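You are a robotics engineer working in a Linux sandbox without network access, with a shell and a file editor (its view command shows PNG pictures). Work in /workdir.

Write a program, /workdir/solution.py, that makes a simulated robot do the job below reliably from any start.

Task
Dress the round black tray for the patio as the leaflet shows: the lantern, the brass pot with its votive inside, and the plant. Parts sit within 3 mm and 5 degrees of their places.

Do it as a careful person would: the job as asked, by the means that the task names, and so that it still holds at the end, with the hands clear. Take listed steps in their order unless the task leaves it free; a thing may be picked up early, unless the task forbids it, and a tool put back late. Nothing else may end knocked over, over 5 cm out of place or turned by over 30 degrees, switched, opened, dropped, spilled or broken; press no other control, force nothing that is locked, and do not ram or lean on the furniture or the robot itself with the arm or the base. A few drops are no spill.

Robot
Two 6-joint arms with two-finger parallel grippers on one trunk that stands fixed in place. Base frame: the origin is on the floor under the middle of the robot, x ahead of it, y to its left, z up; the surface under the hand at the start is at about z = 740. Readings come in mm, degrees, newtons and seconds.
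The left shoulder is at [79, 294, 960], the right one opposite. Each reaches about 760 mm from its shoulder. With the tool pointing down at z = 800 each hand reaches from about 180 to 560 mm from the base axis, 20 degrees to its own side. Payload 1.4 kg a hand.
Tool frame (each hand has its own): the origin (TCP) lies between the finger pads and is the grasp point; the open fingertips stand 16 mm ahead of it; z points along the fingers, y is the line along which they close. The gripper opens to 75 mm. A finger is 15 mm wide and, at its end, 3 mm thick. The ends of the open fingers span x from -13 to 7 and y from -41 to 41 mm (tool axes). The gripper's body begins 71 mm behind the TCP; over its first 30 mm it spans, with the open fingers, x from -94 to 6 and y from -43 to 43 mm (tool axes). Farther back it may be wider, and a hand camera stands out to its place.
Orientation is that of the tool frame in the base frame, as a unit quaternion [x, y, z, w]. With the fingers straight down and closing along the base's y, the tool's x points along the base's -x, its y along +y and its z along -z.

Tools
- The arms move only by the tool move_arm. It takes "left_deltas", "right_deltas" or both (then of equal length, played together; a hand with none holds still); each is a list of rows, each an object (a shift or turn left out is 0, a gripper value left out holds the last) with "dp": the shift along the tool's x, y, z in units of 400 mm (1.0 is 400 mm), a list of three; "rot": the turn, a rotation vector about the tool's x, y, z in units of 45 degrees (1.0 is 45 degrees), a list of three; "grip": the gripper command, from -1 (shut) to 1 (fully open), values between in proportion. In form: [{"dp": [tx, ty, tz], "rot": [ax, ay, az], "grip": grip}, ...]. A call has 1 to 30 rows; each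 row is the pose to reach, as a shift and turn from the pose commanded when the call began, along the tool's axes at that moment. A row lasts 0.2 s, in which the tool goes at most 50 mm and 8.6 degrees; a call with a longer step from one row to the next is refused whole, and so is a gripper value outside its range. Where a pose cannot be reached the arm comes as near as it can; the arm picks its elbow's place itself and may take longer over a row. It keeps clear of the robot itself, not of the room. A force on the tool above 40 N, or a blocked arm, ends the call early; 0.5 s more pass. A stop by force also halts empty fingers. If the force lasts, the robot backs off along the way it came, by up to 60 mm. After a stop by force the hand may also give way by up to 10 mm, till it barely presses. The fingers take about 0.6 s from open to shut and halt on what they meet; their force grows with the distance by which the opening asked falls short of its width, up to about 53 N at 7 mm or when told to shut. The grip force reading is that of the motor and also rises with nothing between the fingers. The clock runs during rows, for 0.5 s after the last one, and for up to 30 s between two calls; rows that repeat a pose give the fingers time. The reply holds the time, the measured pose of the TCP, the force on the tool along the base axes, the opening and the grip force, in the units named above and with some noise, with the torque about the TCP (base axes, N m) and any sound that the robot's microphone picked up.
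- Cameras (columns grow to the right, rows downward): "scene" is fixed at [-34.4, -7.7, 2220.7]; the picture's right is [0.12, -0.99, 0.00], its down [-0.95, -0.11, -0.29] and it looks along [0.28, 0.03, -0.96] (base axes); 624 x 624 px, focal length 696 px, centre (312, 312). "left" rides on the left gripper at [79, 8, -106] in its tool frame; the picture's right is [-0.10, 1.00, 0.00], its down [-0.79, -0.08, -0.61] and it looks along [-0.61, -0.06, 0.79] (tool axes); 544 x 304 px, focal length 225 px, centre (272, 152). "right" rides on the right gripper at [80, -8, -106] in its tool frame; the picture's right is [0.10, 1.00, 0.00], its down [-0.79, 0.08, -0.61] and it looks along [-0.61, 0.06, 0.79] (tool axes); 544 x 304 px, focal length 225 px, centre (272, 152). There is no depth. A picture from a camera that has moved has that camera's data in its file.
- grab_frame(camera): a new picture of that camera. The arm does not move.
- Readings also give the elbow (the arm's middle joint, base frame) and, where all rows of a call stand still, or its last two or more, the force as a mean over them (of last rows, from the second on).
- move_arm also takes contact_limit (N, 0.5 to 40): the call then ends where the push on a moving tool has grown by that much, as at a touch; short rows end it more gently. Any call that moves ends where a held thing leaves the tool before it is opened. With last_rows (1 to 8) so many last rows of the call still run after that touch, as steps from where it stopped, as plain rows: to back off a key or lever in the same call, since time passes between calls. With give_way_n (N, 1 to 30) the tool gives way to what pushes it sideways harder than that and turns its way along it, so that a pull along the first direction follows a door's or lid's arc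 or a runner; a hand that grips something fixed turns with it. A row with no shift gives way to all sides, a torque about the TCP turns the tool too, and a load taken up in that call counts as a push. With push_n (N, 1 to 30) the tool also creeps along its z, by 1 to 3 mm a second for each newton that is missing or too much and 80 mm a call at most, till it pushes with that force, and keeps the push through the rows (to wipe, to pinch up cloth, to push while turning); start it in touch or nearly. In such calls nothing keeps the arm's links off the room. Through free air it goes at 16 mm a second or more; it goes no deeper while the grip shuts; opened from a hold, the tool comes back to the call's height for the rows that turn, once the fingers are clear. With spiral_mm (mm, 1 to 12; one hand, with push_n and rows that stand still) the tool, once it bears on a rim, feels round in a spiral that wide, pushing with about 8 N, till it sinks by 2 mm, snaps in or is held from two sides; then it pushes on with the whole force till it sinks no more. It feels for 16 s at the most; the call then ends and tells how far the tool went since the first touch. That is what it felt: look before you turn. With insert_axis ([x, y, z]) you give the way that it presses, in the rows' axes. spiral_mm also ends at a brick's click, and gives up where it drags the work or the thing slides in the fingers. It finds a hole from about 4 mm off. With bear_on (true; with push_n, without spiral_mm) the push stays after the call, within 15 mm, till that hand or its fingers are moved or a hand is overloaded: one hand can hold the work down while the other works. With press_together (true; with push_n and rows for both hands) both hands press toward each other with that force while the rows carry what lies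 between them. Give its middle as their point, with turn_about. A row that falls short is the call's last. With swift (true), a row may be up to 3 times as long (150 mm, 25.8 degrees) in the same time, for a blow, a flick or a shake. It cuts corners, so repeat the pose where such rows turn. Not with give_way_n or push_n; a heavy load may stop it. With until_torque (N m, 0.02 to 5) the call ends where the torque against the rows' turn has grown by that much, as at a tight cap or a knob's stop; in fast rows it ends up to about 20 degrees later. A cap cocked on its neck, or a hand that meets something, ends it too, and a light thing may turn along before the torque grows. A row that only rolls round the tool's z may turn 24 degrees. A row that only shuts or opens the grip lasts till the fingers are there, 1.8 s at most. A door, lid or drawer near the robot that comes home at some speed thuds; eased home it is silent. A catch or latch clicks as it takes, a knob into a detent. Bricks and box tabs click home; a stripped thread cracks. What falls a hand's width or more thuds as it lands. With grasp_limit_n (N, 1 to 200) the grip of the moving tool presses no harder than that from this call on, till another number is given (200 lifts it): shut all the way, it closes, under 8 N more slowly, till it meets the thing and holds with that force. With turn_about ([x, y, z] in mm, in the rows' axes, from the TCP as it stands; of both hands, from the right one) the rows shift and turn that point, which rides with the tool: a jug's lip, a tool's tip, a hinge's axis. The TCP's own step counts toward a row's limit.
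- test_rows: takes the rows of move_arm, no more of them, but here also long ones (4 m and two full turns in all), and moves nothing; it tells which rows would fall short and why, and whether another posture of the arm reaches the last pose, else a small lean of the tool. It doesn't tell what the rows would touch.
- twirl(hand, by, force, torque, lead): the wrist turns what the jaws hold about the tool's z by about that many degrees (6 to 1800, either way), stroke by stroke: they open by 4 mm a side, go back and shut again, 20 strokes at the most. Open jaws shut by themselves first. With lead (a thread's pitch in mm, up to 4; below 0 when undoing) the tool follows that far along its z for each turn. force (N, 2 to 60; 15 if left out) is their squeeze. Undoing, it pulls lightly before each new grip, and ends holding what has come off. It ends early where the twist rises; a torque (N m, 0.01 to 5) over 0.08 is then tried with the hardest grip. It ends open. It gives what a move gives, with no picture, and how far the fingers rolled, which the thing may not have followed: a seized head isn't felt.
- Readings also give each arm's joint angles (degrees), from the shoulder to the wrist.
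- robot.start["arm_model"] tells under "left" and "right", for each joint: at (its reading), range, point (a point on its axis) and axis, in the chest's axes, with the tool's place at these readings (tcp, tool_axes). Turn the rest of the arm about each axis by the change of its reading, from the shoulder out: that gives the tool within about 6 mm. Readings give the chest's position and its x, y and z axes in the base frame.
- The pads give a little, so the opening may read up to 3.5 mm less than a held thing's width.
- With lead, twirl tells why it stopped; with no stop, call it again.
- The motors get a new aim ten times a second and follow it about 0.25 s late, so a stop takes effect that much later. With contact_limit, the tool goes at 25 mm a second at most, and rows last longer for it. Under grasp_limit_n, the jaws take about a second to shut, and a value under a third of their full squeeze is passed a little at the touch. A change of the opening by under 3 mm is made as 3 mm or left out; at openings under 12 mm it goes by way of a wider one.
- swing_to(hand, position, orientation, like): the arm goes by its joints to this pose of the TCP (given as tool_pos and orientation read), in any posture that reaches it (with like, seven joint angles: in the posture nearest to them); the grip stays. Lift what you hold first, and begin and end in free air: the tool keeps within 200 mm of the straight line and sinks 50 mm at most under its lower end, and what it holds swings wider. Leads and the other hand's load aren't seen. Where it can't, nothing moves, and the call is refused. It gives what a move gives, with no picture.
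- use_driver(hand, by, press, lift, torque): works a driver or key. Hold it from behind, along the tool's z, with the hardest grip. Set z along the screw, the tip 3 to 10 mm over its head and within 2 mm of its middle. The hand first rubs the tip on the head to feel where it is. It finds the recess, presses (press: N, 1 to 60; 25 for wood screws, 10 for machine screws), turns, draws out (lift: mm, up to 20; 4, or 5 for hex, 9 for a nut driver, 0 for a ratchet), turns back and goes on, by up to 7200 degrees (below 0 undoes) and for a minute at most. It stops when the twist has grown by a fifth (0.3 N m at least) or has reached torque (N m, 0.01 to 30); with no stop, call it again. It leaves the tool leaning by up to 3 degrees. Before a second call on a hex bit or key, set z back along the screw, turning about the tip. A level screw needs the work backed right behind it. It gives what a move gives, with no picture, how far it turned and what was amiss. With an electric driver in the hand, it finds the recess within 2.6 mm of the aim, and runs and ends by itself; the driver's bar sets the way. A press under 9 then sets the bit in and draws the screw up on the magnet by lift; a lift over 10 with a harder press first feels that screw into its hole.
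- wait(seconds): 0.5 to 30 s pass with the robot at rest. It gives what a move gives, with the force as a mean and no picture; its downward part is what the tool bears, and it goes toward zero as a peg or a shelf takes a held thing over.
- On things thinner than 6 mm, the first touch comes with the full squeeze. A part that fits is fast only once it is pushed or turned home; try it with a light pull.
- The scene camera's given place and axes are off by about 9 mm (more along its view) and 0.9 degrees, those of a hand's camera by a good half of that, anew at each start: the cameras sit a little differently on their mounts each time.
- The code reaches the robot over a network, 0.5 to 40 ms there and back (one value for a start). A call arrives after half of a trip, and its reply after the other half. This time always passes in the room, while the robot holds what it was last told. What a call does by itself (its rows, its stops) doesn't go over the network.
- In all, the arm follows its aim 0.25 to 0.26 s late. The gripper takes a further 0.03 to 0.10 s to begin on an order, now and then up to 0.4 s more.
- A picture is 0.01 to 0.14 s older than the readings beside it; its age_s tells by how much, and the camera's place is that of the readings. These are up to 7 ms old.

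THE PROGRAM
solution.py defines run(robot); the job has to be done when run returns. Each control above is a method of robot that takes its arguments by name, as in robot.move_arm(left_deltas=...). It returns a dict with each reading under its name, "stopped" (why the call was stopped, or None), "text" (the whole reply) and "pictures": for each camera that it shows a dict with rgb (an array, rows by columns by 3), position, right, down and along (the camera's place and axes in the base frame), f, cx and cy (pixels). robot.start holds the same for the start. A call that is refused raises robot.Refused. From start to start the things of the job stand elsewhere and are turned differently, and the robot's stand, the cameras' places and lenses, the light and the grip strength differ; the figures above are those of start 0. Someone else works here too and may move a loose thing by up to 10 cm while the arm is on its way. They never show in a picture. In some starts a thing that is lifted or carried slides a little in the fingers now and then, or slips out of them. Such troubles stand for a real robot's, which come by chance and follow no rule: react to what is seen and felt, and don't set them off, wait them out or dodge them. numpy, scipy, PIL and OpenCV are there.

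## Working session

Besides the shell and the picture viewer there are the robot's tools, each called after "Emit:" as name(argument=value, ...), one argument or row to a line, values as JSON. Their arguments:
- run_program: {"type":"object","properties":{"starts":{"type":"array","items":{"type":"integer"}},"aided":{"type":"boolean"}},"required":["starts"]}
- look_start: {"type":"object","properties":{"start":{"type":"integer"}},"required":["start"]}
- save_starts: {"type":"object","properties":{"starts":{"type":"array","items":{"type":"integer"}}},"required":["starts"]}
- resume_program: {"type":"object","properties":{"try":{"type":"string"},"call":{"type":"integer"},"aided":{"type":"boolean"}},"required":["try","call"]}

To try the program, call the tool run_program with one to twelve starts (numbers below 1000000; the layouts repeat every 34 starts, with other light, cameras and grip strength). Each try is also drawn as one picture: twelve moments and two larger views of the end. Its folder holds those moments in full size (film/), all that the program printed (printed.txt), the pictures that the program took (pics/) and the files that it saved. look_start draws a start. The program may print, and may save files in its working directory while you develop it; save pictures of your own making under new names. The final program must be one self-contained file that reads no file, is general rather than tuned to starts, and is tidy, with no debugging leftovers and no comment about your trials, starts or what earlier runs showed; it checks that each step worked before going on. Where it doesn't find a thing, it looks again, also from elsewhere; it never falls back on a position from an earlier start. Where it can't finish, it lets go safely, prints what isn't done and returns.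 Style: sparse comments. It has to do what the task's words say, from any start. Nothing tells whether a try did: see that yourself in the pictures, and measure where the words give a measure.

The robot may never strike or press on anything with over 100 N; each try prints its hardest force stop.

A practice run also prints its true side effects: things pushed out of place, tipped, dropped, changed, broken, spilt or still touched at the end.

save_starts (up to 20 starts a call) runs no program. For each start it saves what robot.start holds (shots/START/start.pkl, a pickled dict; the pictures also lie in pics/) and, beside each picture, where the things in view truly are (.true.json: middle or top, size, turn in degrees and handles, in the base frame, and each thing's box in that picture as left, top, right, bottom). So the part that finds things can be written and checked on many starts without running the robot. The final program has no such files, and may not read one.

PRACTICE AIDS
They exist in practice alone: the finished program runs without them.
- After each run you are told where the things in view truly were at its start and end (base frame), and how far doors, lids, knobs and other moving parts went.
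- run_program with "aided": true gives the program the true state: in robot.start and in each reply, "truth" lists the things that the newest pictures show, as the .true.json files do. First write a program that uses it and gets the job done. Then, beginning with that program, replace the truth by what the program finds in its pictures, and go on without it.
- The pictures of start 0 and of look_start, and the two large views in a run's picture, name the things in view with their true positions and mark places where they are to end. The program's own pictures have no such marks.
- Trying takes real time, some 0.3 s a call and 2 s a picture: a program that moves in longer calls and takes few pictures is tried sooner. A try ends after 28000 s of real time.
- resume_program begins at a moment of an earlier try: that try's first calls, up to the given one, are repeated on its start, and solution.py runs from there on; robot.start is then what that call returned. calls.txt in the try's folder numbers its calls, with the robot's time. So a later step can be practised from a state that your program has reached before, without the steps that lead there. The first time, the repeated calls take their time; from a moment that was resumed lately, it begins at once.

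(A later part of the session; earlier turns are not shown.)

```bash
cd /workdir && cat dev/fit0.py dev/ov.py; cat dev/t5.py 2>/dev/null || cat t5.py
```

```text
from ov import *
# name: (profile, edges[(r,z,pol)])
SH={
'round tray':([(0,0),(161,0),(161,21),(157,21),(157,5),(0,5)],[(161,21,2),(157,5,-1),(157,21,3),(161,0,1)]),
'lantern base':([(0,0),(59.5,0),(59.5,16),(55.5,16),(55.5,8),(28,8),(28,28),(24.5,28),(24.5,8),(0,8)],[(59.5,16,-1),(55.5,16,1),(28,28,-1),(24.5,28,1),(59.5,0,-1),(55.5,8,-1),(24.5,8,0)]),
'battery candle':([(0,0),(23,0),(23,78),(0,78)],[(23,78,-1),(23,0,-1)]),
'lattice sleeve':([(48,0),(54,0),(54,150),(48,150)],[(54,150,-1),(48,150,1),(54,0,-1)]),
'lantern lid':([(0,0),(46,0),(46,8),(55,8),(55,13),(38,15),(38,23),(10,23),(10,43),(0,43)],[(55,13,-1),(38,23,-1),(10,43,4),(10,23,1),(55,8,-1),(38,15,1)]),
'brass pot':([(0,0),(42,0),(53,20),(53,62),(49.5,62),(49.5,20),(40,4),(23,4),(23,12),(21,12),(21,4),(0,4)],[(53,62,-1),(49.5,62,1),(40,4,-1),(21,12,1),(21,4,-1)]),
'scented votive':([(0,0),(20,0),(20,44),(18,44),(18,38),(0,38)],[(20,44,0),(18,38,-1),(20,0,0)]),
'pot lid':([(0,0),(48,0),(48,6),(52.5,6),(52.5,9),(8,27),(8,45),(0,45)],[(52.5,9,0),(7,45,-1)]),
'round planter':([(0,0),(56,0),(56,98),(50.5,98),(50.5,82),(0,82)],[(56,98,-1),(50.5,98,1),(50,82,1)]),
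}
OCC={}
for n,(pr,ed) in SH.items():
    M=np.zeros((700,700),np.uint8);cv2.fillPoly(M,[(np.array(pr)*4).astype(np.int32)],1);OCC[n]=cv2.erode(np.pad(M,((4,0),(0,0))),np.ones((5,5)))[4:]>0
def hidden(n,o,X,c,steps):
    d=c-X;d/=np.linalg.norm(d,axis=1)[:,None]
    P=X[:,None]-o+d[:,None]*steps[None,:,None]
    r=np.hypot(P[...,0],P[...,1])*4;z=P[...,2]*4
    return (OCC[n][np.clip(z,0,699).astype(int),np.clip(r,0,699).astype(int)]).any(1)
def prep(V):
    for h in SIDE:
        W=[v for v in V if v['h']==h]
        if not W: continue
        G=np.array([v['rgb'].max(2) for v in W]);m=(np.percentile(G,85,axis=0)<105).astype(np.uint8);m[:105]=0
        m=cv2.dilate(cv2.morphologyEx(m,cv2.MORPH_OPEN,np.ones((3,3))),np.ones((11,11)))>0
        for v in W:
            v['mask']=m;v['lab']=cv2.GaussianBlur(cv2.cvtColor(v['rgb'].astype(np.float32)/255,cv2.COLOR_RGB2Lab),(0,0),.7)
def samples(v,objs,E):
    c,C=v['c'],v['C'];out=[]
    for n,o in objs.items():
        dist=np.linalg.norm(o-c)
        if dist>650: continue
        for k,(r,z,pol) in enumerate(E[n]):
            N=int(np.clip(2*np.pi*r*F/dist/4,12,150));a=np.arange(N)*2*np.pi/N
            rad=np.c_[np.cos(a),np.sin(a),0*a];X=o+rad*r+[0,0,z]
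            uv,dz=proj(c,C,X);ok=(dz>30)&(uv[:,0]>4)&(uv[:,0]<539)&(uv[:,1]>4)&(uv[:,1]<299)&(c[2]-X[:,2]>.25*np.linalg.norm(X-c,axis=1))
            ok[ok]=~v['mask'][uv[ok,1].astype(int),uv[ok,0].astype(int)]
            if not ok.any(): continue
            X,rad,uv=X[ok],rad[ok],uv[ok]
            r0,z0,_=SH[n][1][k]
            ok=~hidden(n,o,o+rad*r0+[0,0,z0],c,np.arange(1.5,170,1.5))
            for m,o2 in objs.items():
                if m!=n and m!='round tray': ok&=~hidden(m,o2,X,c,np.arange(3,400,3.))
            X,rad,uv=X[ok],rad[ok],uv[ok]
            if not len(X): continue
            t=proj(c,C,X+np.c_[-rad[:,1],rad[:,0],rad[:,2]]*.1)[0]-uv;t/=np.linalg.norm(t,axis=1)[:,None]
            nn=np.c_[t[:,1],-t[:,0]];nn*=np.sign(((proj(c,C,X+rad*.1)[0]-uv)*nn).sum(1))[:,None]
            far=((c-X)*rad).sum(1)<0
            p={2:np.where(far,1,-1),3:np.where(far,1,9),4:np.where(far,1,9)}.get(pol,np.full(len(X),pol));ok=p!=9
            if ok.any(): out.append((n,k,X[ok],rad[ok],uv[ok],nn[ok],p[ok]))
    return out
def measure(v,uv,nn,pol,L):
    s=np.arange(-L-1,L+1.01,.5);P=uv[:,None]+nn[:,None]*s[None,:,None]
    I=cv2.remap(v['lab'],P[...,0].astype(np.float32),P[...,1].astype(np.float32),cv2.INTER_CUBIC,borderMode=cv2.BORDER_REPLICATE)
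    G=I[:,2:]-I[:,:-2];s=s[1:-1]
    g=np.where(pol[:,None]==0,np.linalg.norm(G,axis=2),G[...,0]*pol[:,None])
    pk=(g[:,1:-1]>=g[:,2:])&(g[:,1:-1]>=g[:,:-2])
    sc=np.where(pk,g[:,1:-1],0)*np.exp(-.5*(s[1:-1]/L*1.3)**2);j=sc.argmax(1)+1;i=np.arange(len(j))
    a,b,c=g[i,j-1],g[i,j],g[i,j+1];d=s[j]+.25*(a-c)/np.minimum(a-2*b+c,-1e-6)
    return d,np.where(sc.max(1)>0,b,0)
def grad(v,X,nn):
    Y=(X-v['c'])@v['C'];z=Y[:,2]
    return (np.c_[nn[:,0],nn[:,1],-(nn*Y[:,:2]).sum(1)/z]*(F/z)[:,None])@v['C'].T
def coarse(v,objs,E):
    S=samples(v,objs,E)
    if not S: return 0
    gx=cv2.Sobel(v['lab'][...,0],cv2.CV_32F,1,0)/8;gy=cv2.Sobel(v['lab'][...,0],cv2.CV_32F,0,1)/8
    S=[s for s in S if s[1]<2 and s[6].any()]
    if not S: return 0
    X=np.vstack([s[2] for s in S]);nn=np.vstack([s[5]*s[6][:,None] for s in S])
    rng=np.random.default_rng(0);best=np.zeros(6);sg=np.r_[[7]*3,[2.5*RAD]*3]
    for bl,N,sc in((3,4000,1),(2,1500,.35),(1.2,800,.15)):
        G=cv2.GaussianBlur(np.dstack([gx,gy]),(0,0),bl)*bl
        D=best+rng.normal(size=(N,6))*sg*sc;D[0]=best
        Cs=Ro.from_rotvec(D[:,3:]).as_matrix()@v['C'];Y=(X[None]-(v['c']+D[:,:3])[:,None])@Cs
        uv=(Y[...,:2]/Y[...,2:]*F+[271.5,151.5]).astype(np.float32)
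        g=(cv2.remap(G,uv[...,0],uv[...,1],cv2.INTER_LINEAR)*nn).sum(2)
        s=np.clip(g,-1,4).mean(1)-.01*((D/sg)**2).sum(1);best=D[s.argmax()]
    v['c']=v['c']+best[:3];v['C']=rv(best[3:])@v['C']
def obs(v,objs,E,L):
    for n,k,X,rad,uv,nn,pol in samples(v,objs,E):
        d,st=measure(v,uv,nn,pol,L);w=np.clip((st-1)/5,0,1)/(1+(d/(L*.3))**2)
        yield n,k,X,rad,grad(v,X,nn),d,w
def track(v,objs,E,Ls=(5,4,3,3,2,2)):
    for L in Ls:
        H=np.diag(1/np.r_[[15]*3,[5*RAD]*3]**2);b=-H@np.r_[v['c']-v['c0'],logr(v['C']@v['C0'].T)];n_=0;ss=0;tot=0
        for n,k,X,rad,g,d,w in obs(v,objs,E,L):
            J=np.c_[-g,-np.cross(X-v['c'],g)];H+=J.T@(J*w[:,None]);b+=J.T@(w*d);n_+=w.sum();ss+=(w*d*d).sum();tot+=len(w)
        x=np.linalg.solve(H,b);v['c']=v['c']+x[:3];v['C']=rv(x[3:])@v['C']
    v['H']=H;v['n']=n_;v['frac']=n_/max(tot,1);v['rms']=np.sqrt(ss/max(n_,1))
def draw(v,objs,E,z=3):
    im=cv2.resize(v['rgb'],None,fx=z,fy=z,interpolation=cv2.INTER_CUBIC)
    for n,k,X,rad,uv,nn,pol in samples(v,objs,E):
        for p in uv: cv2.circle(im,tuple(((p+.5)*z).astype(int)),1,[(255,0,0),(0,255,0),(0,80,255),(255,0,255),(0,255,255),(255,255,0),(0,0,0)][k],-1)
    return im
def objs_of(T): return {t['name']:np.r_[t['centre'][:2],740.] for t in T if t['name'] in SH}
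import sys,pickle,cv2
sys.path.insert(0,'/workdir/dev')
from kin import *
from scipy.ndimage import map_coordinates
def views(run):
    L=pickle.load(open(f'/workdir/runs/{run}/log.pkl','rb'));last=L[0][2];out=[];prev={h:qread(last,h) for h in SIDE};dirs={h:np.zeros(6) for h in SIDE}
    for i,(n,k,r) in enumerate(L):
        if 'left_tool_pos' in r:
            last=r
            for h in SIDE:
                q=qread(r,h);m=abs(q-prev[h])>.3*RAD;dirs[h]=np.where(m,np.sign(q-prev[h]),dirs[h]);prev[h]=q
        for h,p in r['pictures'].items():
            if h=='scene': continue
            C=Ro.from_matrix(np.array([p['right'],p['down'],p['along']]).T).as_matrix()
            out.append(dict(i=i,h=h,rgb=p['rgb'],c0=np.array(p['position']),C0=C,q=qread(last,h),dirs=dirs[h].copy(),tp=np.array(last[h+'_tool_pos']),tR=Ro.from_quat(last[h+'_orientation']).as_matrix(),w=last[h+'_width']))
    return out,L[0][2]['truth']
F=224.7
def proj(c,C,X):
    Y=(X-c)@C;return Y[:,:2]/np.maximum(Y[:,2:],1e-3)*F+[271.5,151.5],Y[:,2]
import sys;sys.path.insert(0,'/workdir/dev')
from fit0 import *
D=pickle.load(open('/tmp/D2.pkl','rb'))
def basis(v):
    h=v['h'];q=v['q'];p,R,P,A=fk(h,q,True);c=v['c0'];B={}
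    def rot(ax,pt): return np.r_[np.cross(ax,c-pt),ax]*RAD
    for j in range(6): B[f'o{j}']=(rot(A[j],P[j]),2)
    for j in range(3):
        B[f'ct{j}']=(np.r_[R[:,j],0,0,0],8);B[f'cr{j}']=(rot(R[:,j],c),.6)
        e=np.eye(3)[j];B[f'bt{j}']=(np.r_[e,0,0,0],5)
        if j<2: B[f'br{j}']=(rot(e,P[0]),1)
    ms=[(P[1]+P[2])/2,(P[2]+P[3])/2,P[3],P[4]+R[:,2]*60];mm=[1.2,1.,.5,.9]
    for j in range(1,5):
        tq=sum(m*np.cross(x-P[j],[0,0,-9.8])@A[j] for x,m in list(zip(ms,mm))[min(j-1,3) if j!=3 else 3:])/1000
        B[f'g{j}']=(rot(A[j],P[j])*tq,1 if j>2 else .3)
        if j>2: B[f's{j}']=(rot(A[j],P[j])*np.tanh(tq/.1),1)
    for j in range(6):
        B[f'd{j}']=(rot(A[j],P[j])*v['dirs'][j],1)
        B[f'k{j}']=(rot(A[j],P[j])*(q[j]-[0,.2,1.5,1.2,0,0][j]),1)
    for j in range(1,4):
        u=(P[j+1]-P[j]);u/=np.linalg.norm(u);B[f'L{j}']=(np.r_[u,0,0,0],3)
        B[f'tw{j}']=(rot(u,P[j]),1);B[f'ty{j}']=(rot(np.cross(u,A[1]),P[j]),1)
    return B
for groups in (['o','ct','cr'],['o','ct','cr','g'],['o','ct','cr','g','s'],['o','ct','cr','g','d'],['o','ct','cr','g','k'],['o','ct','cr','g','bt','br'],['o','ct','cr','g','L','tw','ty'],['o','ct','cr','g','d','k','s','bt','br','L','tw','ty']):
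  print('==',groups)
  for V,objs in D[:2]:
    for h in SIDE:
        W=[v for v in V if v['h']==h and v['frac']>.6 and v['i']>0];Bs=[basis(v) for v in W];names=[n for n in Bs[0] if n[:-1] in groups]
        sg=np.array([Bs[0][n][1] for n in names]);Js=[np.array([B[n][0] for n in names]).T for B in Bs]
        ys=[np.r_[v['c']-v['c0']+[0,0,1.3],logr(v['C']@v['C0'].T)] for v in W]
        Ws=[np.linalg.inv(np.linalg.inv(v['H'])+np.diag(np.r_[[.5]*3,[.1*RAD]*3]**2)) for v in W]
        H=np.diag(1/sg**2)+sum(J.T@w@J for J,w in zip(Js,Ws));x=np.linalg.solve(H,sum(J.T@w@y for J,w,y in zip(Js,Ws,ys)))
        r=np.array([y-J@x for J,y in zip(Js,ys)]);chi=np.array([a@w@a for a,w in zip(r,Ws)])
        print(h[0],'chi',np.median(chi).round(1),np.median(abs(r),0)*1.5/np.r_[1,1,1,RAD,RAD,RAD],' '.join(f'{n}={a:.1f}' for n,a in zip(names,x)) if len(groups) in(4,12) else ' '.join(f'{n}={a:.2f}' for n,a in zip(names,x) if n[:-1] in groups[4:]))
```

```bash
cd /workdir && cat tab.py tools_m.py; python tab.py | head -150; python -c "
import pickle
print(pickle.load(open('dev/E.pkl','rb')))"
```

```text
import json,pickle,numpy as np
for i in range(40):
    s=pickle.load(open(f'shots/{i}/start.pkl','rb'))
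    T={}
    for c in ['scene','left','right']:
        for t in json.load(open(f'shots/{i}/pics/000_{c}.true.json'))['things']:
            T[(t['name'],tuple(t['centre']))]=t
    p=s['pictures']['scene']
    o=f"{i} cam{np.round(p['position']).astype(int).tolist()} f{p['f']:.0f} "
    sh={'round tray':'T','lantern base':'B','battery candle':'C','lattice sleeve':'S','lantern lid':'LL','brass pot':'P','scented votive':'V','pot lid':'PL','round planter':'R','sprig block':'K','tray leaflet':'F','boxwood sprig':'s'}
    for (n,c),t in T.items():
        o+=f"{sh.get(n,n)}({c[0]:.0f},{c[1]:.0f}"+(f",{t['foot_top_z'][0]:.0f}" if n=='round tray' else '')+(f",{c[2]:.0f},t{t['tilt']}" if n=='boxwood sprig' and (t['tilt']!=90) else '')+(f",{t['yaw']:.0f}°" if n in('round tray','tray leaflet','boxwood sprig') else '')+") "
    print(o)
from PIL import Image
import sys
def mont(files,out,cols,scale=1.0,crop=None):
    ims=[Image.open(f).convert('RGB') for f in files]
    if crop: ims=[i.crop(crop) for i in ims]
    if scale!=1: ims=[i.resize((int(i.width*scale),int(i.height*scale)),Image.LANCZOS) for i in ims]
    w=max(i.width for i in ims);h=max(i.height for i in ims)
    M=Image.new('RGB',(w*cols,h*((len(ims)+cols-1)//cols)))
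    for k,i in enumerate(ims): M.paste(i,((k%cols)*w,(k//cols)*h))
    M.save(out)
0 cam[-34, -8, 2221] f696 T(345,45,740,-90°) B(237,296) C(556,369) S(396,442) LL(202,462) P(224,-193) V(368,277) PL(239,-432) R(368,-211) s(594,-375,6°) s(574,-221,127°) s(203,-292,39°) s(528,-315,-135°) K(410,-360) F(675,59,-91°) 
1 cam[256, 867, 1437] f680 T(443,54,740,-91°) B(298,307) C(500,277) S(545,404) LL(286,465) P(299,-192) V(427,396) PL(300,-413) R(691,-277) s(446,-246,108°) s(536,-154,-86°) s(430,-465,116°) s(656,-466,-140°) face panel(330,-620) panel rest(330,-620) K(460,-360) 
2 cam[-50, -56, 2241] f666 T(338,-26,740,0°) B(239,254) C(402,330) S(569,349) LL(283,460) P(244,-311) V(376,192) PL(209,-465) R(405,-260) s(568,-281,34°) s(532,-402,-136°) s(334,-510,1°) s(529,-506,-91°) K(410,-410) F(672,-2,-89°) 
3 cam[178, 871, 1468] f567 T(431,102,740,-91°) B(423,347) C(538,384) S(488,506) LL(315,521) P(326,-154) V(649,435) PL(312,-298) R(493,-151) s(773,-304,23°) s(671,-107,765,t89,164°) s(468,-412,-97°) s(326,-405,-15°) face panel(380,-570) panel rest(380,-570) K(510,-310) 
4 cam[233, -48, 1924] f476 T(474,-41,740,-95°) B(351,216) C(460,206) S(662,261) LL(365,397) P(301,-309) V(491,280) PL(332,-474) R(490,-305) s(515,-485,-47°) s(632,-304,-153°) s(690,-458,174°) s(628,-519,-17°) K(507,-465) 
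5 cam[53, -751, 1906] f692 T(433,91,740,-90°) B(356,339) C(496,315) S(576,528) LL(351,501) P(367,-156) V(565,300) PL(349,-294) R(505,-160) s(743,-167,40°) s(664,-319,-68°) s(361,-408,43°) s(612,-155,4°) K(510,-310) 
6 cam[-249, 611, 1946] f784 T(351,7,740,-88°) B(275,256) C(359,456) S(425,356) LL(219,402) P(215,-257) V(541,225) PL(253,-406) R(416,-257) s(300,-510,46°) s(518,-344,51°) s(230,-521,-149°) s(570,-478,104°) K(410,-410) day plate(385,620) time plate(320,645) 
7 cam[130, 10, 1909] f542 T(406,144,740,-90°) B(303,437) C(463,392) S(458,547) LL(311,607) P(284,-117) V(661,447) PL(295,-260) R(446,-103) s(642,-126,-122°) s(590,-331,170°) s(318,-370,126°) s(610,-240,-130°) face panel(330,-520) panel rest(330,-520) K(460,-260) 
8 cam[-428, 1220, 1974] f857 T(347,86,740,-92°) B(265,358) C(425,308) S(447,462) LL(272,527) P(230,-182) V(553,561) PL(254,-366) R(405,-160) s(536,-118,27°) s(534,-339,-142°) s(565,-233,-107°) s(390,-443,-82°) K(404,-342) face panel(280,-570) panel rest(280,-570) 
9 cam[168, 28, 1860] f449 T(418,31,740,-90°) B(364,282) C(469,245) S(668,427) LL(399,444) P(370,-222) V(551,299) PL(306,-354) R(501,-223) s(512,-451,78°) s(352,-455,113°) s(733,-309,13°) s(648,-251,-107°) face panel(380,-620) panel rest(380,-620) letterbox hatch(520,-620) 
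10 cam[101, 689, 2010] f747 T(464,-11,740,-89°) B(399,237) C(572,282) S(503,423) LL(336,417) P(307,-270) V(579,199) PL(363,-401) R(478,-264) s(765,-230,105°) s(649,-483,104°) s(637,-265,-155°) s(375,-508,-63°) face panel(380,-670) panel rest(380,-670) K(510,-410) 
11 cam[-894, -1745, 1649] f857 T(359,-62,740,-88°) B(237,196) C(434,166) S(512,330) LL(341,339) P(270,-310) V(514,151) PL(242,-459) R(405,-310) s(503,-260,17°) s(738,-259,-55°) s(575,-555,-171°) s(466,-558,64°) face panel(280,-720) panel rest(280,-720) K(410,-460) 
12 cam[136, 1160, 1732] f800 T(439,154,740,-86°) B(363,412) C(638,525) S(517,521) LL(327,562) P(325,-109) V(553,368) PL(311,-250) R(491,-116) s(699,-191,-112°) s(377,-375,69°) s(423,-280,169°) s(712,-95,-81°) face panel(380,-520) panel rest(380,-520) K(510,-260) 
13 cam[175, -72, 1877] f517 T(389,90,740,-97°) B(288,352) C(407,317) S(528,412) LL(338,507) P(282,-158) V(599,519) PL(313,-382) R(455,-160) s(624,-167,118°) s(416,-230,779,t69,-107°) s(630,-297,177°) s(558,-374,-3°) face panel(330,-570) panel rest(330,-570) time plate(370,745) 
14 cam[186, 209, 1877] f474 T(414,1,740,-2°) B(285,253) C(407,310) S(619,394) LL(255,411) P(310,-253) V(453,223) PL(293,-404) R(463,-254) s(356,-513,91°) s(703,-391,59°) s(749,-158,152°) s(733,-255,-29°) face panel(330,-670) panel rest(330,-670) K(431,-399) 
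15 cam[71, -30, 1899] f534 T(367,38,740,-93°) B(241,297) C(364,468) S(467,366) LL(253,464) P(261,-212) V(358,275) PL(233,-349) R(405,-210) s(253,-466,-132°) s(639,-348,27°) s(514,-265,-36°) s(414,-444,-74°) face panel(280,-620) panel rest(280,-620) letterbox hatch(420,-620) 
16 cam[201, 231, 1889] f482 T(445,45,740,-90°) B(358,301) C(493,256) S(643,416) LL(336,447) P(331,-191) V(490,343) PL(340,-366) R(499,-214) s(525,-385,-29°) s(653,-201,-143°) s(629,-466,-89°) s(649,-317,53°) face panel(380,-620) panel rest(380,-620) K(510,-360) 
17 cam[-559, 794, 2244] f857 T(362,92,740,2°) B(285,334) C(468,586) S(491,465) LL(291,482) P(233,-153) V(393,323) PL(252,-383) R(405,-160) s(304,-263,-71°) s(558,-167,-112°) s(474,-402,-92°) s(548,-307,-168°) face panel(280,-570) letterbox hatch(420,-570) panel rest(280,-570) 
18 cam[119, -212, 1878] f466 T(434,48,740,-179°) B(312,295) C(488,313) S(526,473) LL(293,465) P(293,-237) V(587,313) PL(330,-366) R(439,-212) s(336,-465,-62°) s(429,-453,46°) s(591,-205,-177°) s(587,-332,-65°) K(460,-360) 
19 cam[-6, 992, 1159] f760 T(376,137,740,-88°) B(227,402) C(364,399) S(416,578) LL(233,547) P(226,-106) V(444,401) PL(251,-259) R(405,-110) s(531,-283,-30°) s(438,-219,815,t2,-94°) s(624,-121,125°) s(434,-372,-86°) face panel(280,-520) panel rest(280,-520) letterbox hatch(420,-520) 
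20 cam[-466, -1999, 1721] f857 T(362,-13,740,-90°) B(286,244) C(425,198) S(529,418) LL(249,397) P(265,-280) V(499,267) PL(227,-450) R(405,-260) s(354,-507,-58°) s(502,-205,170°) s(628,-366,22°) s(550,-493,-90°) K(410,-410) F(677,6,-84°) 
21 cam[-96, 600, 2008] f729 T(445,45,740,-90°) B(378,304) C(532,360) S(512,475) LL(359,450) P(343,-228) V(663,330) PL(310,-430) R(479,-211) s(465,-445,51°) s(700,-225,-14°) s(753,-401,26°) s(670,-452,16°) face panel(380,-620) panel rest(380,-620) K(510,-360) 
22 cam[-591, 1703, 2119] f857 T(395,95,740,-90°) B(282,351) C(408,333) S(529,444) LL(304,525) P(269,-139) V(538,335) PL(286,-390) R(459,-160) s(281,-273,97°) s(672,-179,-113°) s(446,-416,-95°) s(641,-351,98°) face panel(330,-570) panel rest(330,-570) letterbox hatch(470,-570) 
23 cam[23, -924, 1770] f747 T(463,62,740,-90°) B(364,303) C(544,335) S(526,452) LL(373,442) P(341,-204) V(474,274) PL(325,-348) R(496,-187) s(466,-466,83°) s(782,-289,43°) s(354,-462,-47°) s(591,-344,169°) face panel(380,-620) panel rest(380,-620) K(506,-347) 
24 cam[-47, -743, 1970] f750 T(384,57,740,-89°) B(249,302) C(475,307) S(602,412) LL(253,459) P(215,-229) V(401,430) PL(250,-401) R(495,-202) s(392,-274,-94°) s(641,-327,-54°) s(379,-463,-106°) s(386,-193,35°) K(410,-360) letterbox hatch(420,-620) face panel(280,-620) 
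25 cam[18, -14, 1472] f320 T(324,-47,740,-88°) B(245,200) C(499,273) S(385,223) LL(238,359) P(250,-309) V(509,378) PL(244,-523) R(398,-311) s(509,-538,91°) s(601,-423,-64°) s(389,-559,44°) s(507,-294,-129°) F(612,-21,-88°) K(410,-460) 
26 cam[148, 794, 1407] f708 T(436,6,740,-91°) B(356,259) C(529,212) S(537,422) LL(265,407) P(292,-253) V(487,287) PL(292,-486) R(455,-260) s(349,-365,10°) s(681,-311,-120°) s(623,-439,-102°) s(432,-521,-116°) face panel(330,-670) panel rest(330,-670) K(460,-410) 
27 cam[56, 26, 1927] f502 T(338,-65,740,-89°) B(260,207) C(397,214) S(486,364) LL(281,355) P(224,-340) V(444,143) PL(224,-482) R(405,-310) s(413,-504,138°) s(439,-416,815,t4,-77°) s(551,-335,-31°) s(586,-531,-40°) K(407,-466) face panel(280,-720) panel rest(280,-720) 
28 cam[59, 913, 1214] f666 T(364,39,740,-86°) B(277,305) C(489,311) S(402,455) LL(215,443) P(222,-235) V(409,339) PL(220,-398) R(405,-218) s(544,-339,-97°) s(344,-442,-106°) s(445,-473,100°) s(641,-186,-136°) K(418,-353) face panel(280,-620) panel rest(280,-620) 
29 cam[104, 280, 1846] f472 T(324,-9,740,-92°) B(224,245) C(335,305) S(498,379) LL(216,413) P(228,-260) V(519,199) PL(244,-399) R(382,-265) s(269,-519,-110°) s(524,-414,158°) s(493,-207,-174°) s(450,-450,815,t0,-90°) K(410,-410) F(698,6,-94°) 
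30 cam[36, -927, 1140] f599 T(345,45,740,-90°) B(212,311) C(497,429) S(403,307) LL(286,472) P(227,-211) V(553,293) PL(222,-348) R(371,-214) s(344,-355,-32°) s(453,-321,815,t3,-90°) s(386,-467,-55°) s(641,-369,-53°) K(410,-360) F(680,-6,-85°) 
31 cam[78, 289, 1888] f508 T(395,145,740,-90°) B(292,409) C(462,368) S(519,515) LL(314,568) P(303,-122) V(548,399) PL(304,-293) R(453,-120) s(598,-325,-4°) s(636,-223,-135°) s(686,-138,-162°) s(552,-445,10°) face panel(330,-520) panel rest(330,-520) letterbox hatch(470,-520) 
32 cam[124, -259, 1860] f568 T(437,-22,740,92°) B(316,235) C(448,211) S(618,359) LL(324,409) P(293,-275) V(572,194) PL(286,-408) R(452,-271) s(559,-469,-143°) s(700,-347,-56°) s(421,-489,156°) s(280,-508,139°) K(439,-443) F(746,-18,-89°) 
33 cam[125, 824, 1499] f513 T(443,87,740,-91°) B(293,337) C(598,406) S(472,511) LL(278,498) P(283,-163) V(424,315) PL(266,-301) R(450,-167) s(676,-183,162°) s(442,-418,121°) s(420,-263,93°) s(626,-139,-44°) face panel(330,-570) panel rest(330,-570) K(460,-310) 
34 cam[-309, 1874, 2004] f857 T(345,45,740,-90°) B(237,296) C(556,369) S(396,442) LL(202,462) P(224,-193) V(368,277) PL(239,-432) R(368,-211) s(594,-375,6°) s(574,-221,127°) s(203,-292,39°) s(528,-315,-135°) K(410,-360) F(675,59,-91°) 
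35 cam[198, 286, 1878] f567 T(443,54,740,-91°) B(298,307) C(500,277) S(545,404) LL(286,465) P(299,-192) V(426,396) PL(300,-413) R(691,-277) s(447,-246,108°) s(536,-154,-86°) s(430,-465,116°) s(656,-465,-139°) face panel(330,-620) panel rest(330,-620) K(460,-360) 
36 cam[62, 216, 1881] f521 T(338,-26,740,0°) B(239,254) C(402,330) S(569,349) LL(283,460) P(244,-311) V(376,192) PL(209,-465) R(405,-260) s(568,-281,34°) s(532,-402,-136°) s(334,-510,1°) s(529,-506,-91°) K(410,-410) face panel(280,-670) panel rest(280,-670) 
37 cam[118, 555, 1743] f549 T(431,102,740,-91°) B(423,347) C(538,384) S(488,506) LL(315,521) P(326,-154) V(649,435) PL(312,-298) R(493,-151) s(773,-304,23°) s(671,-107,765,t89,164°) s(468,-412,-97°) s(326,-405,-15°) face panel(380,-570) panel rest(380,-570) time plate(420,745) 
38 cam[-218, -1218, 2081] f857 T(474,-41,740,-95°) B(351,216) C(460,206) S(662,261) LL(365,397) P(301,-309) V(491,280) PL(332,-474) R(490,-305) s(515,-485,-47°) s(632,-304,-153°) s(690,-458,174°) s(628,-519,-17°) face panel(380,-720) K(507,-465) panel rest(380,-720) 
39 cam[210, -94, 1870] f549 T(433,90,740,-90°) B(356,339) C(496,315) S(577,528) LL(351,501) P(367,-156) V(565,300) PL(349,-294) R(505,-160) s(743,-167,40°) s(664,-319,-68°) s(361,-408,43°) s(612,-155,4°) face panel(380,-570) panel rest(380,-570) time plate(420,745) 
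{'round tray': [[np.float64(160.6265855432881), np.float64(16.748558053321), 2], [np.float64(155.01690662463446), np.float64(6.952462106063786), -1], [np.float64(160.7664714526499), np.float64(16.535681374526373), 3], [np.float64(158.98200650496656), np.float64(2.233949050754217), 1]], 'lantern base': [[np.float64(59.245001150089976), np.float64(14.247394646775469), -1], [np.float64(55.152708678746535), np.float64(12.387923203840366), 1], [np.float64(28.216503888824676), np.float64(26.209390920762747), -1], [np.float64(23.98617520052664), np.float64(24.730831221704072), 1], [np.float64(56.04897122519276), np.float64(0.4817717312540798), -1], [np.float64(54.355635238319365), np.float64(5.794726932039666), -1], [np.float64(23.873317308366953), np.float64(5.016509777401824), 0]], 'battery candle': [[np.float64(22.413212678508092), np.float64(78.22326692187995), -1], [np.float64(22.85531465347289), np.float64(0.349913785457499), -1]], 'lattice sleeve': [[np.float64(54.08546845831704), np.float64(147.52372477809155), -1], [np.float64(48.22444761567439), np.float64(148.28880800403252), 1], [np.float64(53.824508230073356), np.float64(-0.42097241013401054), -1]], 'lantern lid': [[np.float64(55.32154570692652), np.float64(9.011921069199639), -1], [np.float64(40.06702641705562), np.float64(19.385106836980665), -1], [np.float64(11.649527048346284), np.float64(39.59463911162439), 4], [np.float64(10.733407053776183), np.float64(24.78193623222704), 1], [np.float64(55.197834616618415), np.float64(8.66210408393127), -1], [np.float64(41.247729512294875), np.float64(15.45189196221446), 1]], 'brass pot': [[np.float64(52.28288006609529), np.float64(59.97721067854378), -1], [np.float64(48.63726031299505), np.float64(59.99857831620049), 1], [np.float64(41.42327866091097), np.float64(3.6852810870444928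), -1], [np.float64(22.1375569545754), np.float64(10.698398723099178), 1], [np.float64(20.375596494772882), np.float64(4.295797221666708), -1]], 'scented votive': [[np.float64(18.61199410100064), np.float64(41.373131073799996), 0], [np.float64(18.502690406237235), np.float64(36.02545975039842), -1], [np.float64(19.459463253094615), np.float64(-0.535025686797441), 0]], 'pot lid': [[np.float64(52.042962726597665), np.float64(9.317333865583015), 0], [np.float64(6.694692749188824), np.float64(39.99708643461934), -1]], 'round planter': [[np.float64(56.717448568959796), np.float64(95.35449748721948), -1], [np.float64(51.099888310794), np.float64(95.26145222890473), 1], [np.float64(51.13730244535964), np.float64(75.79138063577524), 1]]}
```

View /workdir/start0/pics/000_scene.png

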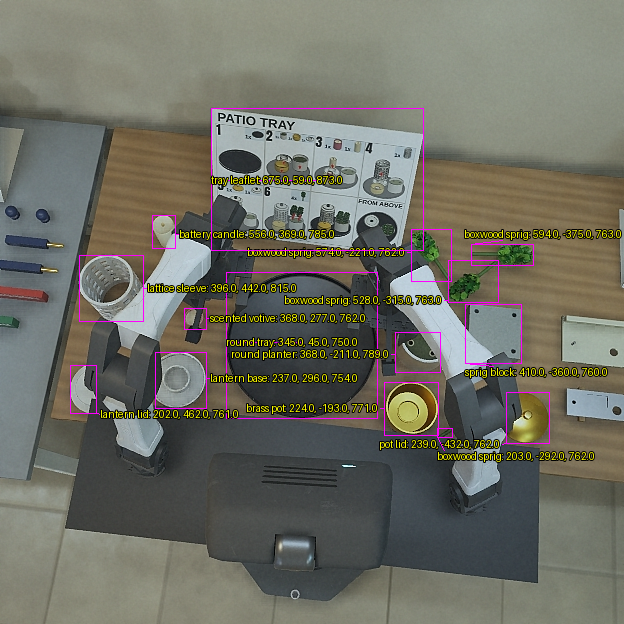

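```bash
cd /workdir && ls runs/004_start0/pics runs/008_start2/pics pics; python -c "
import cv2
a=cv2.imread('runs/004_start0/pics/010_right.png');b=cv2.imread('runs/004_start0/pics/012_right.png')
import numpy as np
cv2.imwrite('pics/a.png',cv2.resize(np.vstack([a,b]),None,fx=2.5,fy=2.5,interpolation=cv2.INTER_CUBIC))"
```

```text
pics:
m0.png
m1.png

runs/004_start0/pics:
000_left.json
000_left.png
000_right.json
000_right.png
000_scene.json
000_scene.png
002_left.json
002_left.png
005_right.json
005_right.png
008_right.json
008_right.png
010_right.json
010_right.png
012_right.json
012_right.png
014_right.json
014_right.png

runs/008_start2/pics:
000_left.json
000_left.png
000_right.json
000_right.png
000_scene.json
000_scene.png
005_left.json
005_left.png
007_left.json
007_left.png
010_left.json
010_left.png
014_left.json
014_left.png
018_left.json
018_left.png
022_left.json
022_left.png
024_left.json
024_left.png
027_left.json
027_left.png
031_left.json
031_left.png
033_left.json
033_left.png
035_left.json
035_left.png
038_left.json
038_left.png
040_left.json
040_left.png
042_left.json
042_left.png
047_right.json
047_right.png
049_right.json
049_right.png
052_right.json
052_right.png
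054_right.json
054_right.png
056_right.json
056_right.png
058_right.json
058_right.png
061_right.json
061_right.png
063_right.json
063_right.png
065_right.json
065_right.png
070_right.json
070_right.png
072_right.json
072_right.png
075_right.json
075_right.png
077_right.json
077_right.png
081_right.json
081_right.png
083_right.json
083_right.png
```

View /workdir/pics/a.png

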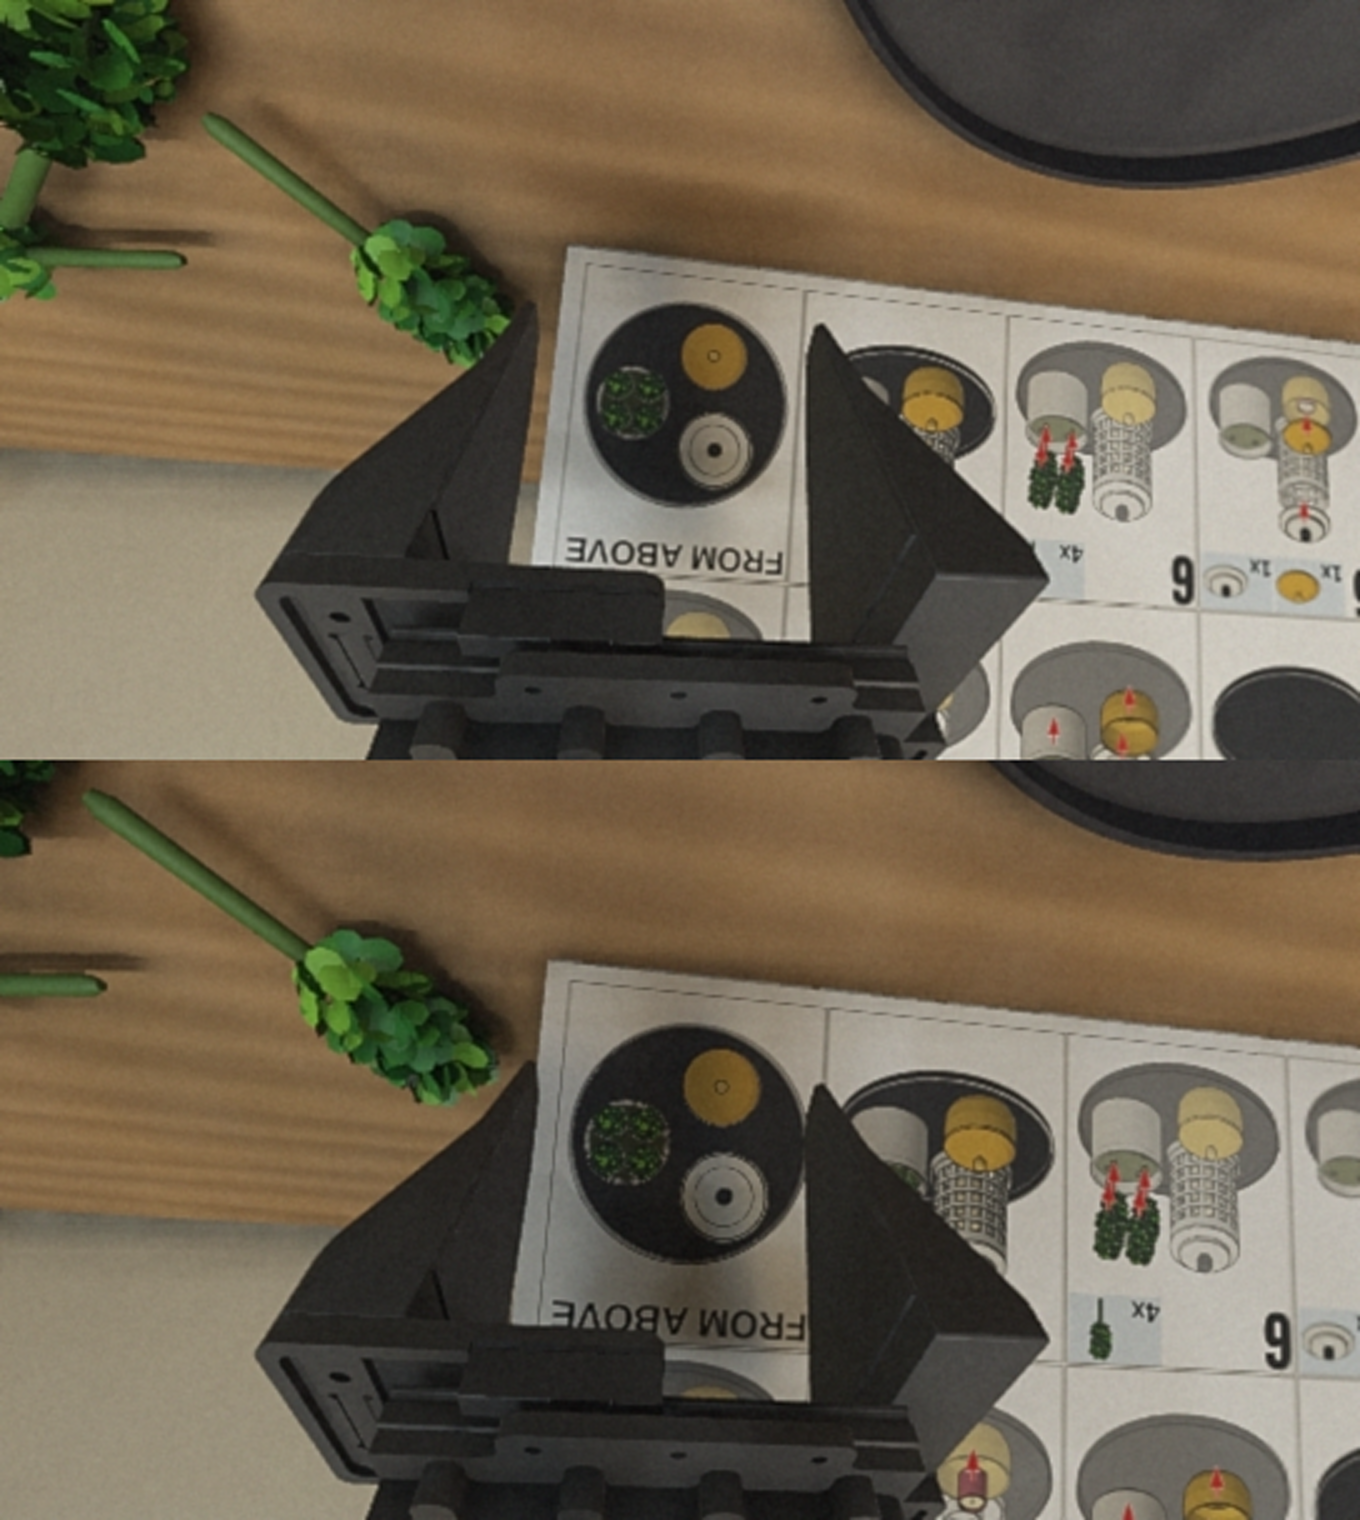

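```bash
cd /workdir && cat > t6.py <<'E'
import sys;sys.path.insert(0,'dev')
from kin import *
import cv2,json
from scipy.optimize import least_squares
from scipy.ndimage import map_coordinates
F=224.7
out=[]
for fn,L in (('010',dict(h=[((586,263),(1350,352)),((680,574),(800,585)),((1060,603),(1350,608))],v=[((586,265),(558,560)),((806,295),(800,400)),((1008,320),(1002,480)),((1194,342),(1200,600))])),):
    pass
for fn in ('008','010','012','014'):
    im=cv2.imread(f'runs/004_start0/pics/{fn}_right.png');j=json.load(open(f'runs/004_start0/pics/{fn}_right.json'))
    print(j)
    out.append(cv2.resize(im,None,fx=1.5,fy=1.5))
cv2.imwrite('pics/a.png',np.vstack([np.hstack(out[:2]),np.hstack(out[2:])]))
E
python t6.py; python -c "
import json
for t in json.load(open('/workdir/shots/0/pics/000_scene.true.json'))['things']: print(t)"
```

```text
{'position': [371.1, -110.2, 986.6], 'right': [-0.2972, 0.9547, -0.0138], 'down': [0.5964, 0.197, 0.7781], 'along': [0.7455, 0.2231, -0.628], 'f': 224.7, 'cx': 272.0, 'cy': 152.0, 'age_s': 0.021}
{'position': [410.0, -111.9, 930.3], 'right': [-0.1244, 0.9917, -0.0319], 'down': [0.5556, 0.0963, 0.8258], 'along': [0.8221, 0.085, -0.5629], 'f': 224.7, 'cx': 272.0, 'cy': 152.0, 'age_s': 0.048}
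{'position': [439.8, -106.3, 913.9], 'right': [-0.1018, 0.9944, -0.029], 'down': [0.5599, 0.0814, 0.8246], 'along': [0.8223, 0.0678, -0.565], 'f': 224.7, 'cx': 272.0, 'cy': 152.0, 'age_s': 0.044}
{'position': [400.0, -32.1, 960.3], 'right': [-0.3043, 0.9522, -0.0278], 'down': [0.5516, 0.1999, 0.8098], 'along': [0.7766, 0.2311, -0.5861], 'f': 224.7, 'cx': 272.0, 'cy': 152.0, 'age_s': 0.037}
{'name': 'round tray', 'centre': [345.0, 45.0, 750.0], 'size': [322.0, 322.0, 21.0], 'yaw': -90.0, 'tilt': 0, 'foot_top_z': [740.0, 761.0], 'box': [226, 272, 377, 418]}
{'name': 'lantern base', 'centre': [237.0, 296.0, 754.0], 'size': [119.0, 119.0, 28.0], 'yaw': -89.0, 'tilt': 0, 'foot_top_z': [740.0, 768.0], 'box': [155, 352, 206, 408]}
{'name': 'battery candle', 'centre': [556.0, 369.0, 785.0], 'size': [46.0, 46.0, 90.0], 'yaw': -37.0, 'tilt': 0, 'foot_top_z': [740.0, 830.0], 'box': [152, 215, 175, 248]}
{'name': 'lattice sleeve', 'centre': [396.0, 442.0, 815.0], 'size': [108.0, 108.0, 150.0], 'yaw': -142.0, 'tilt': 0, 'foot_top_z': [740.0, 890.0], 'box': [79, 255, 143, 321]}
{'name': 'lantern lid', 'centre': [202.0, 462.0, 761.0], 'size': [110.0, 110.0, 43.0], 'yaw': -90.0, 'tilt': 0, 'foot_top_z': [740.0, 783.0], 'box': [70, 365, 96, 413]}
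{'name': 'brass pot', 'centre': [224.0, -193.0, 771.0], 'size': [106.0, 106.0, 62.0], 'yaw': 2.0, 'tilt': 0, 'foot_top_z': [740.0, 802.0], 'box': [384, 382, 438, 435]}
{'name': 'scented votive', 'centre': [368.0, 277.0, 762.0], 'size': [40.0, 40.0, 44.0], 'yaw': 28.0, 'tilt': 0, 'foot_top_z': [740.0, 784.0], 'box': [184, 308, 206, 329]}
{'name': 'pot lid', 'centre': [239.0, -432.0, 762.0], 'size': [105.0, 105.0, 45.0], 'yaw': -163.0, 'tilt': 0, 'foot_top_z': [740.0, 785.0], 'box': [506, 392, 549, 443]}
{'name': 'round planter', 'centre': [368.0, -211.0, 789.0], 'size': [112.0, 112.0, 98.0], 'yaw': -21.0, 'tilt': 0, 'foot_top_z': [740.0, 838.0], 'box': [395, 332, 440, 372]}
{'name': 'boxwood sprig', 'centre': [594.0, -375.0, 763.0], 'size': [45.0, 45.0, 138.0], 'yaw': 6.0, 'tilt': 90, 'foot_top_z': [733.0, 792.0], 'box': [471, 244, 533, 265]}
{'name': 'boxwood sprig', 'centre': [574.0, -221.0, 762.0], 'size': [45.0, 45.0, 138.0], 'yaw': 127.0, 'tilt': 90, 'foot_top_z': [740.0, 785.0], 'box': [411, 229, 451, 281]}
{'name': 'boxwood sprig', 'centre': [203.0, -292.0, 762.0], 'size': [45.0, 45.0, 138.0], 'yaw': 39.0, 'tilt': 90, 'foot_top_z': [740.0, 785.0], 'box': [437, 428, 452, 437]}
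{'name': 'boxwood sprig', 'centre': [528.0, -315.0, 763.0], 'size': [45.0, 45.0, 138.0], 'yaw': -135.0, 'tilt': 90, 'foot_top_z': [737.0, 788.0], 'box': [448, 260, 498, 302]}
{'name': 'sprig block', 'centre': [410.0, -360.0, 760.0], 'size': [110.0, 110.0, 40.0], 'yaw': -90.0, 'tilt': 0, 'foot_top_z': [740.0, 780.0], 'box': [465, 304, 521, 363]}
{'name': 'tray leaflet', 'centre': [675.0, 59.0, 873.0], 'size': [420.0, 193.0, 265.0], 'yaw': -91.0, 'tilt': 0, 'foot_top_z': [740.0, 1005.0], 'box': [211, 108, 423, 250]}
```

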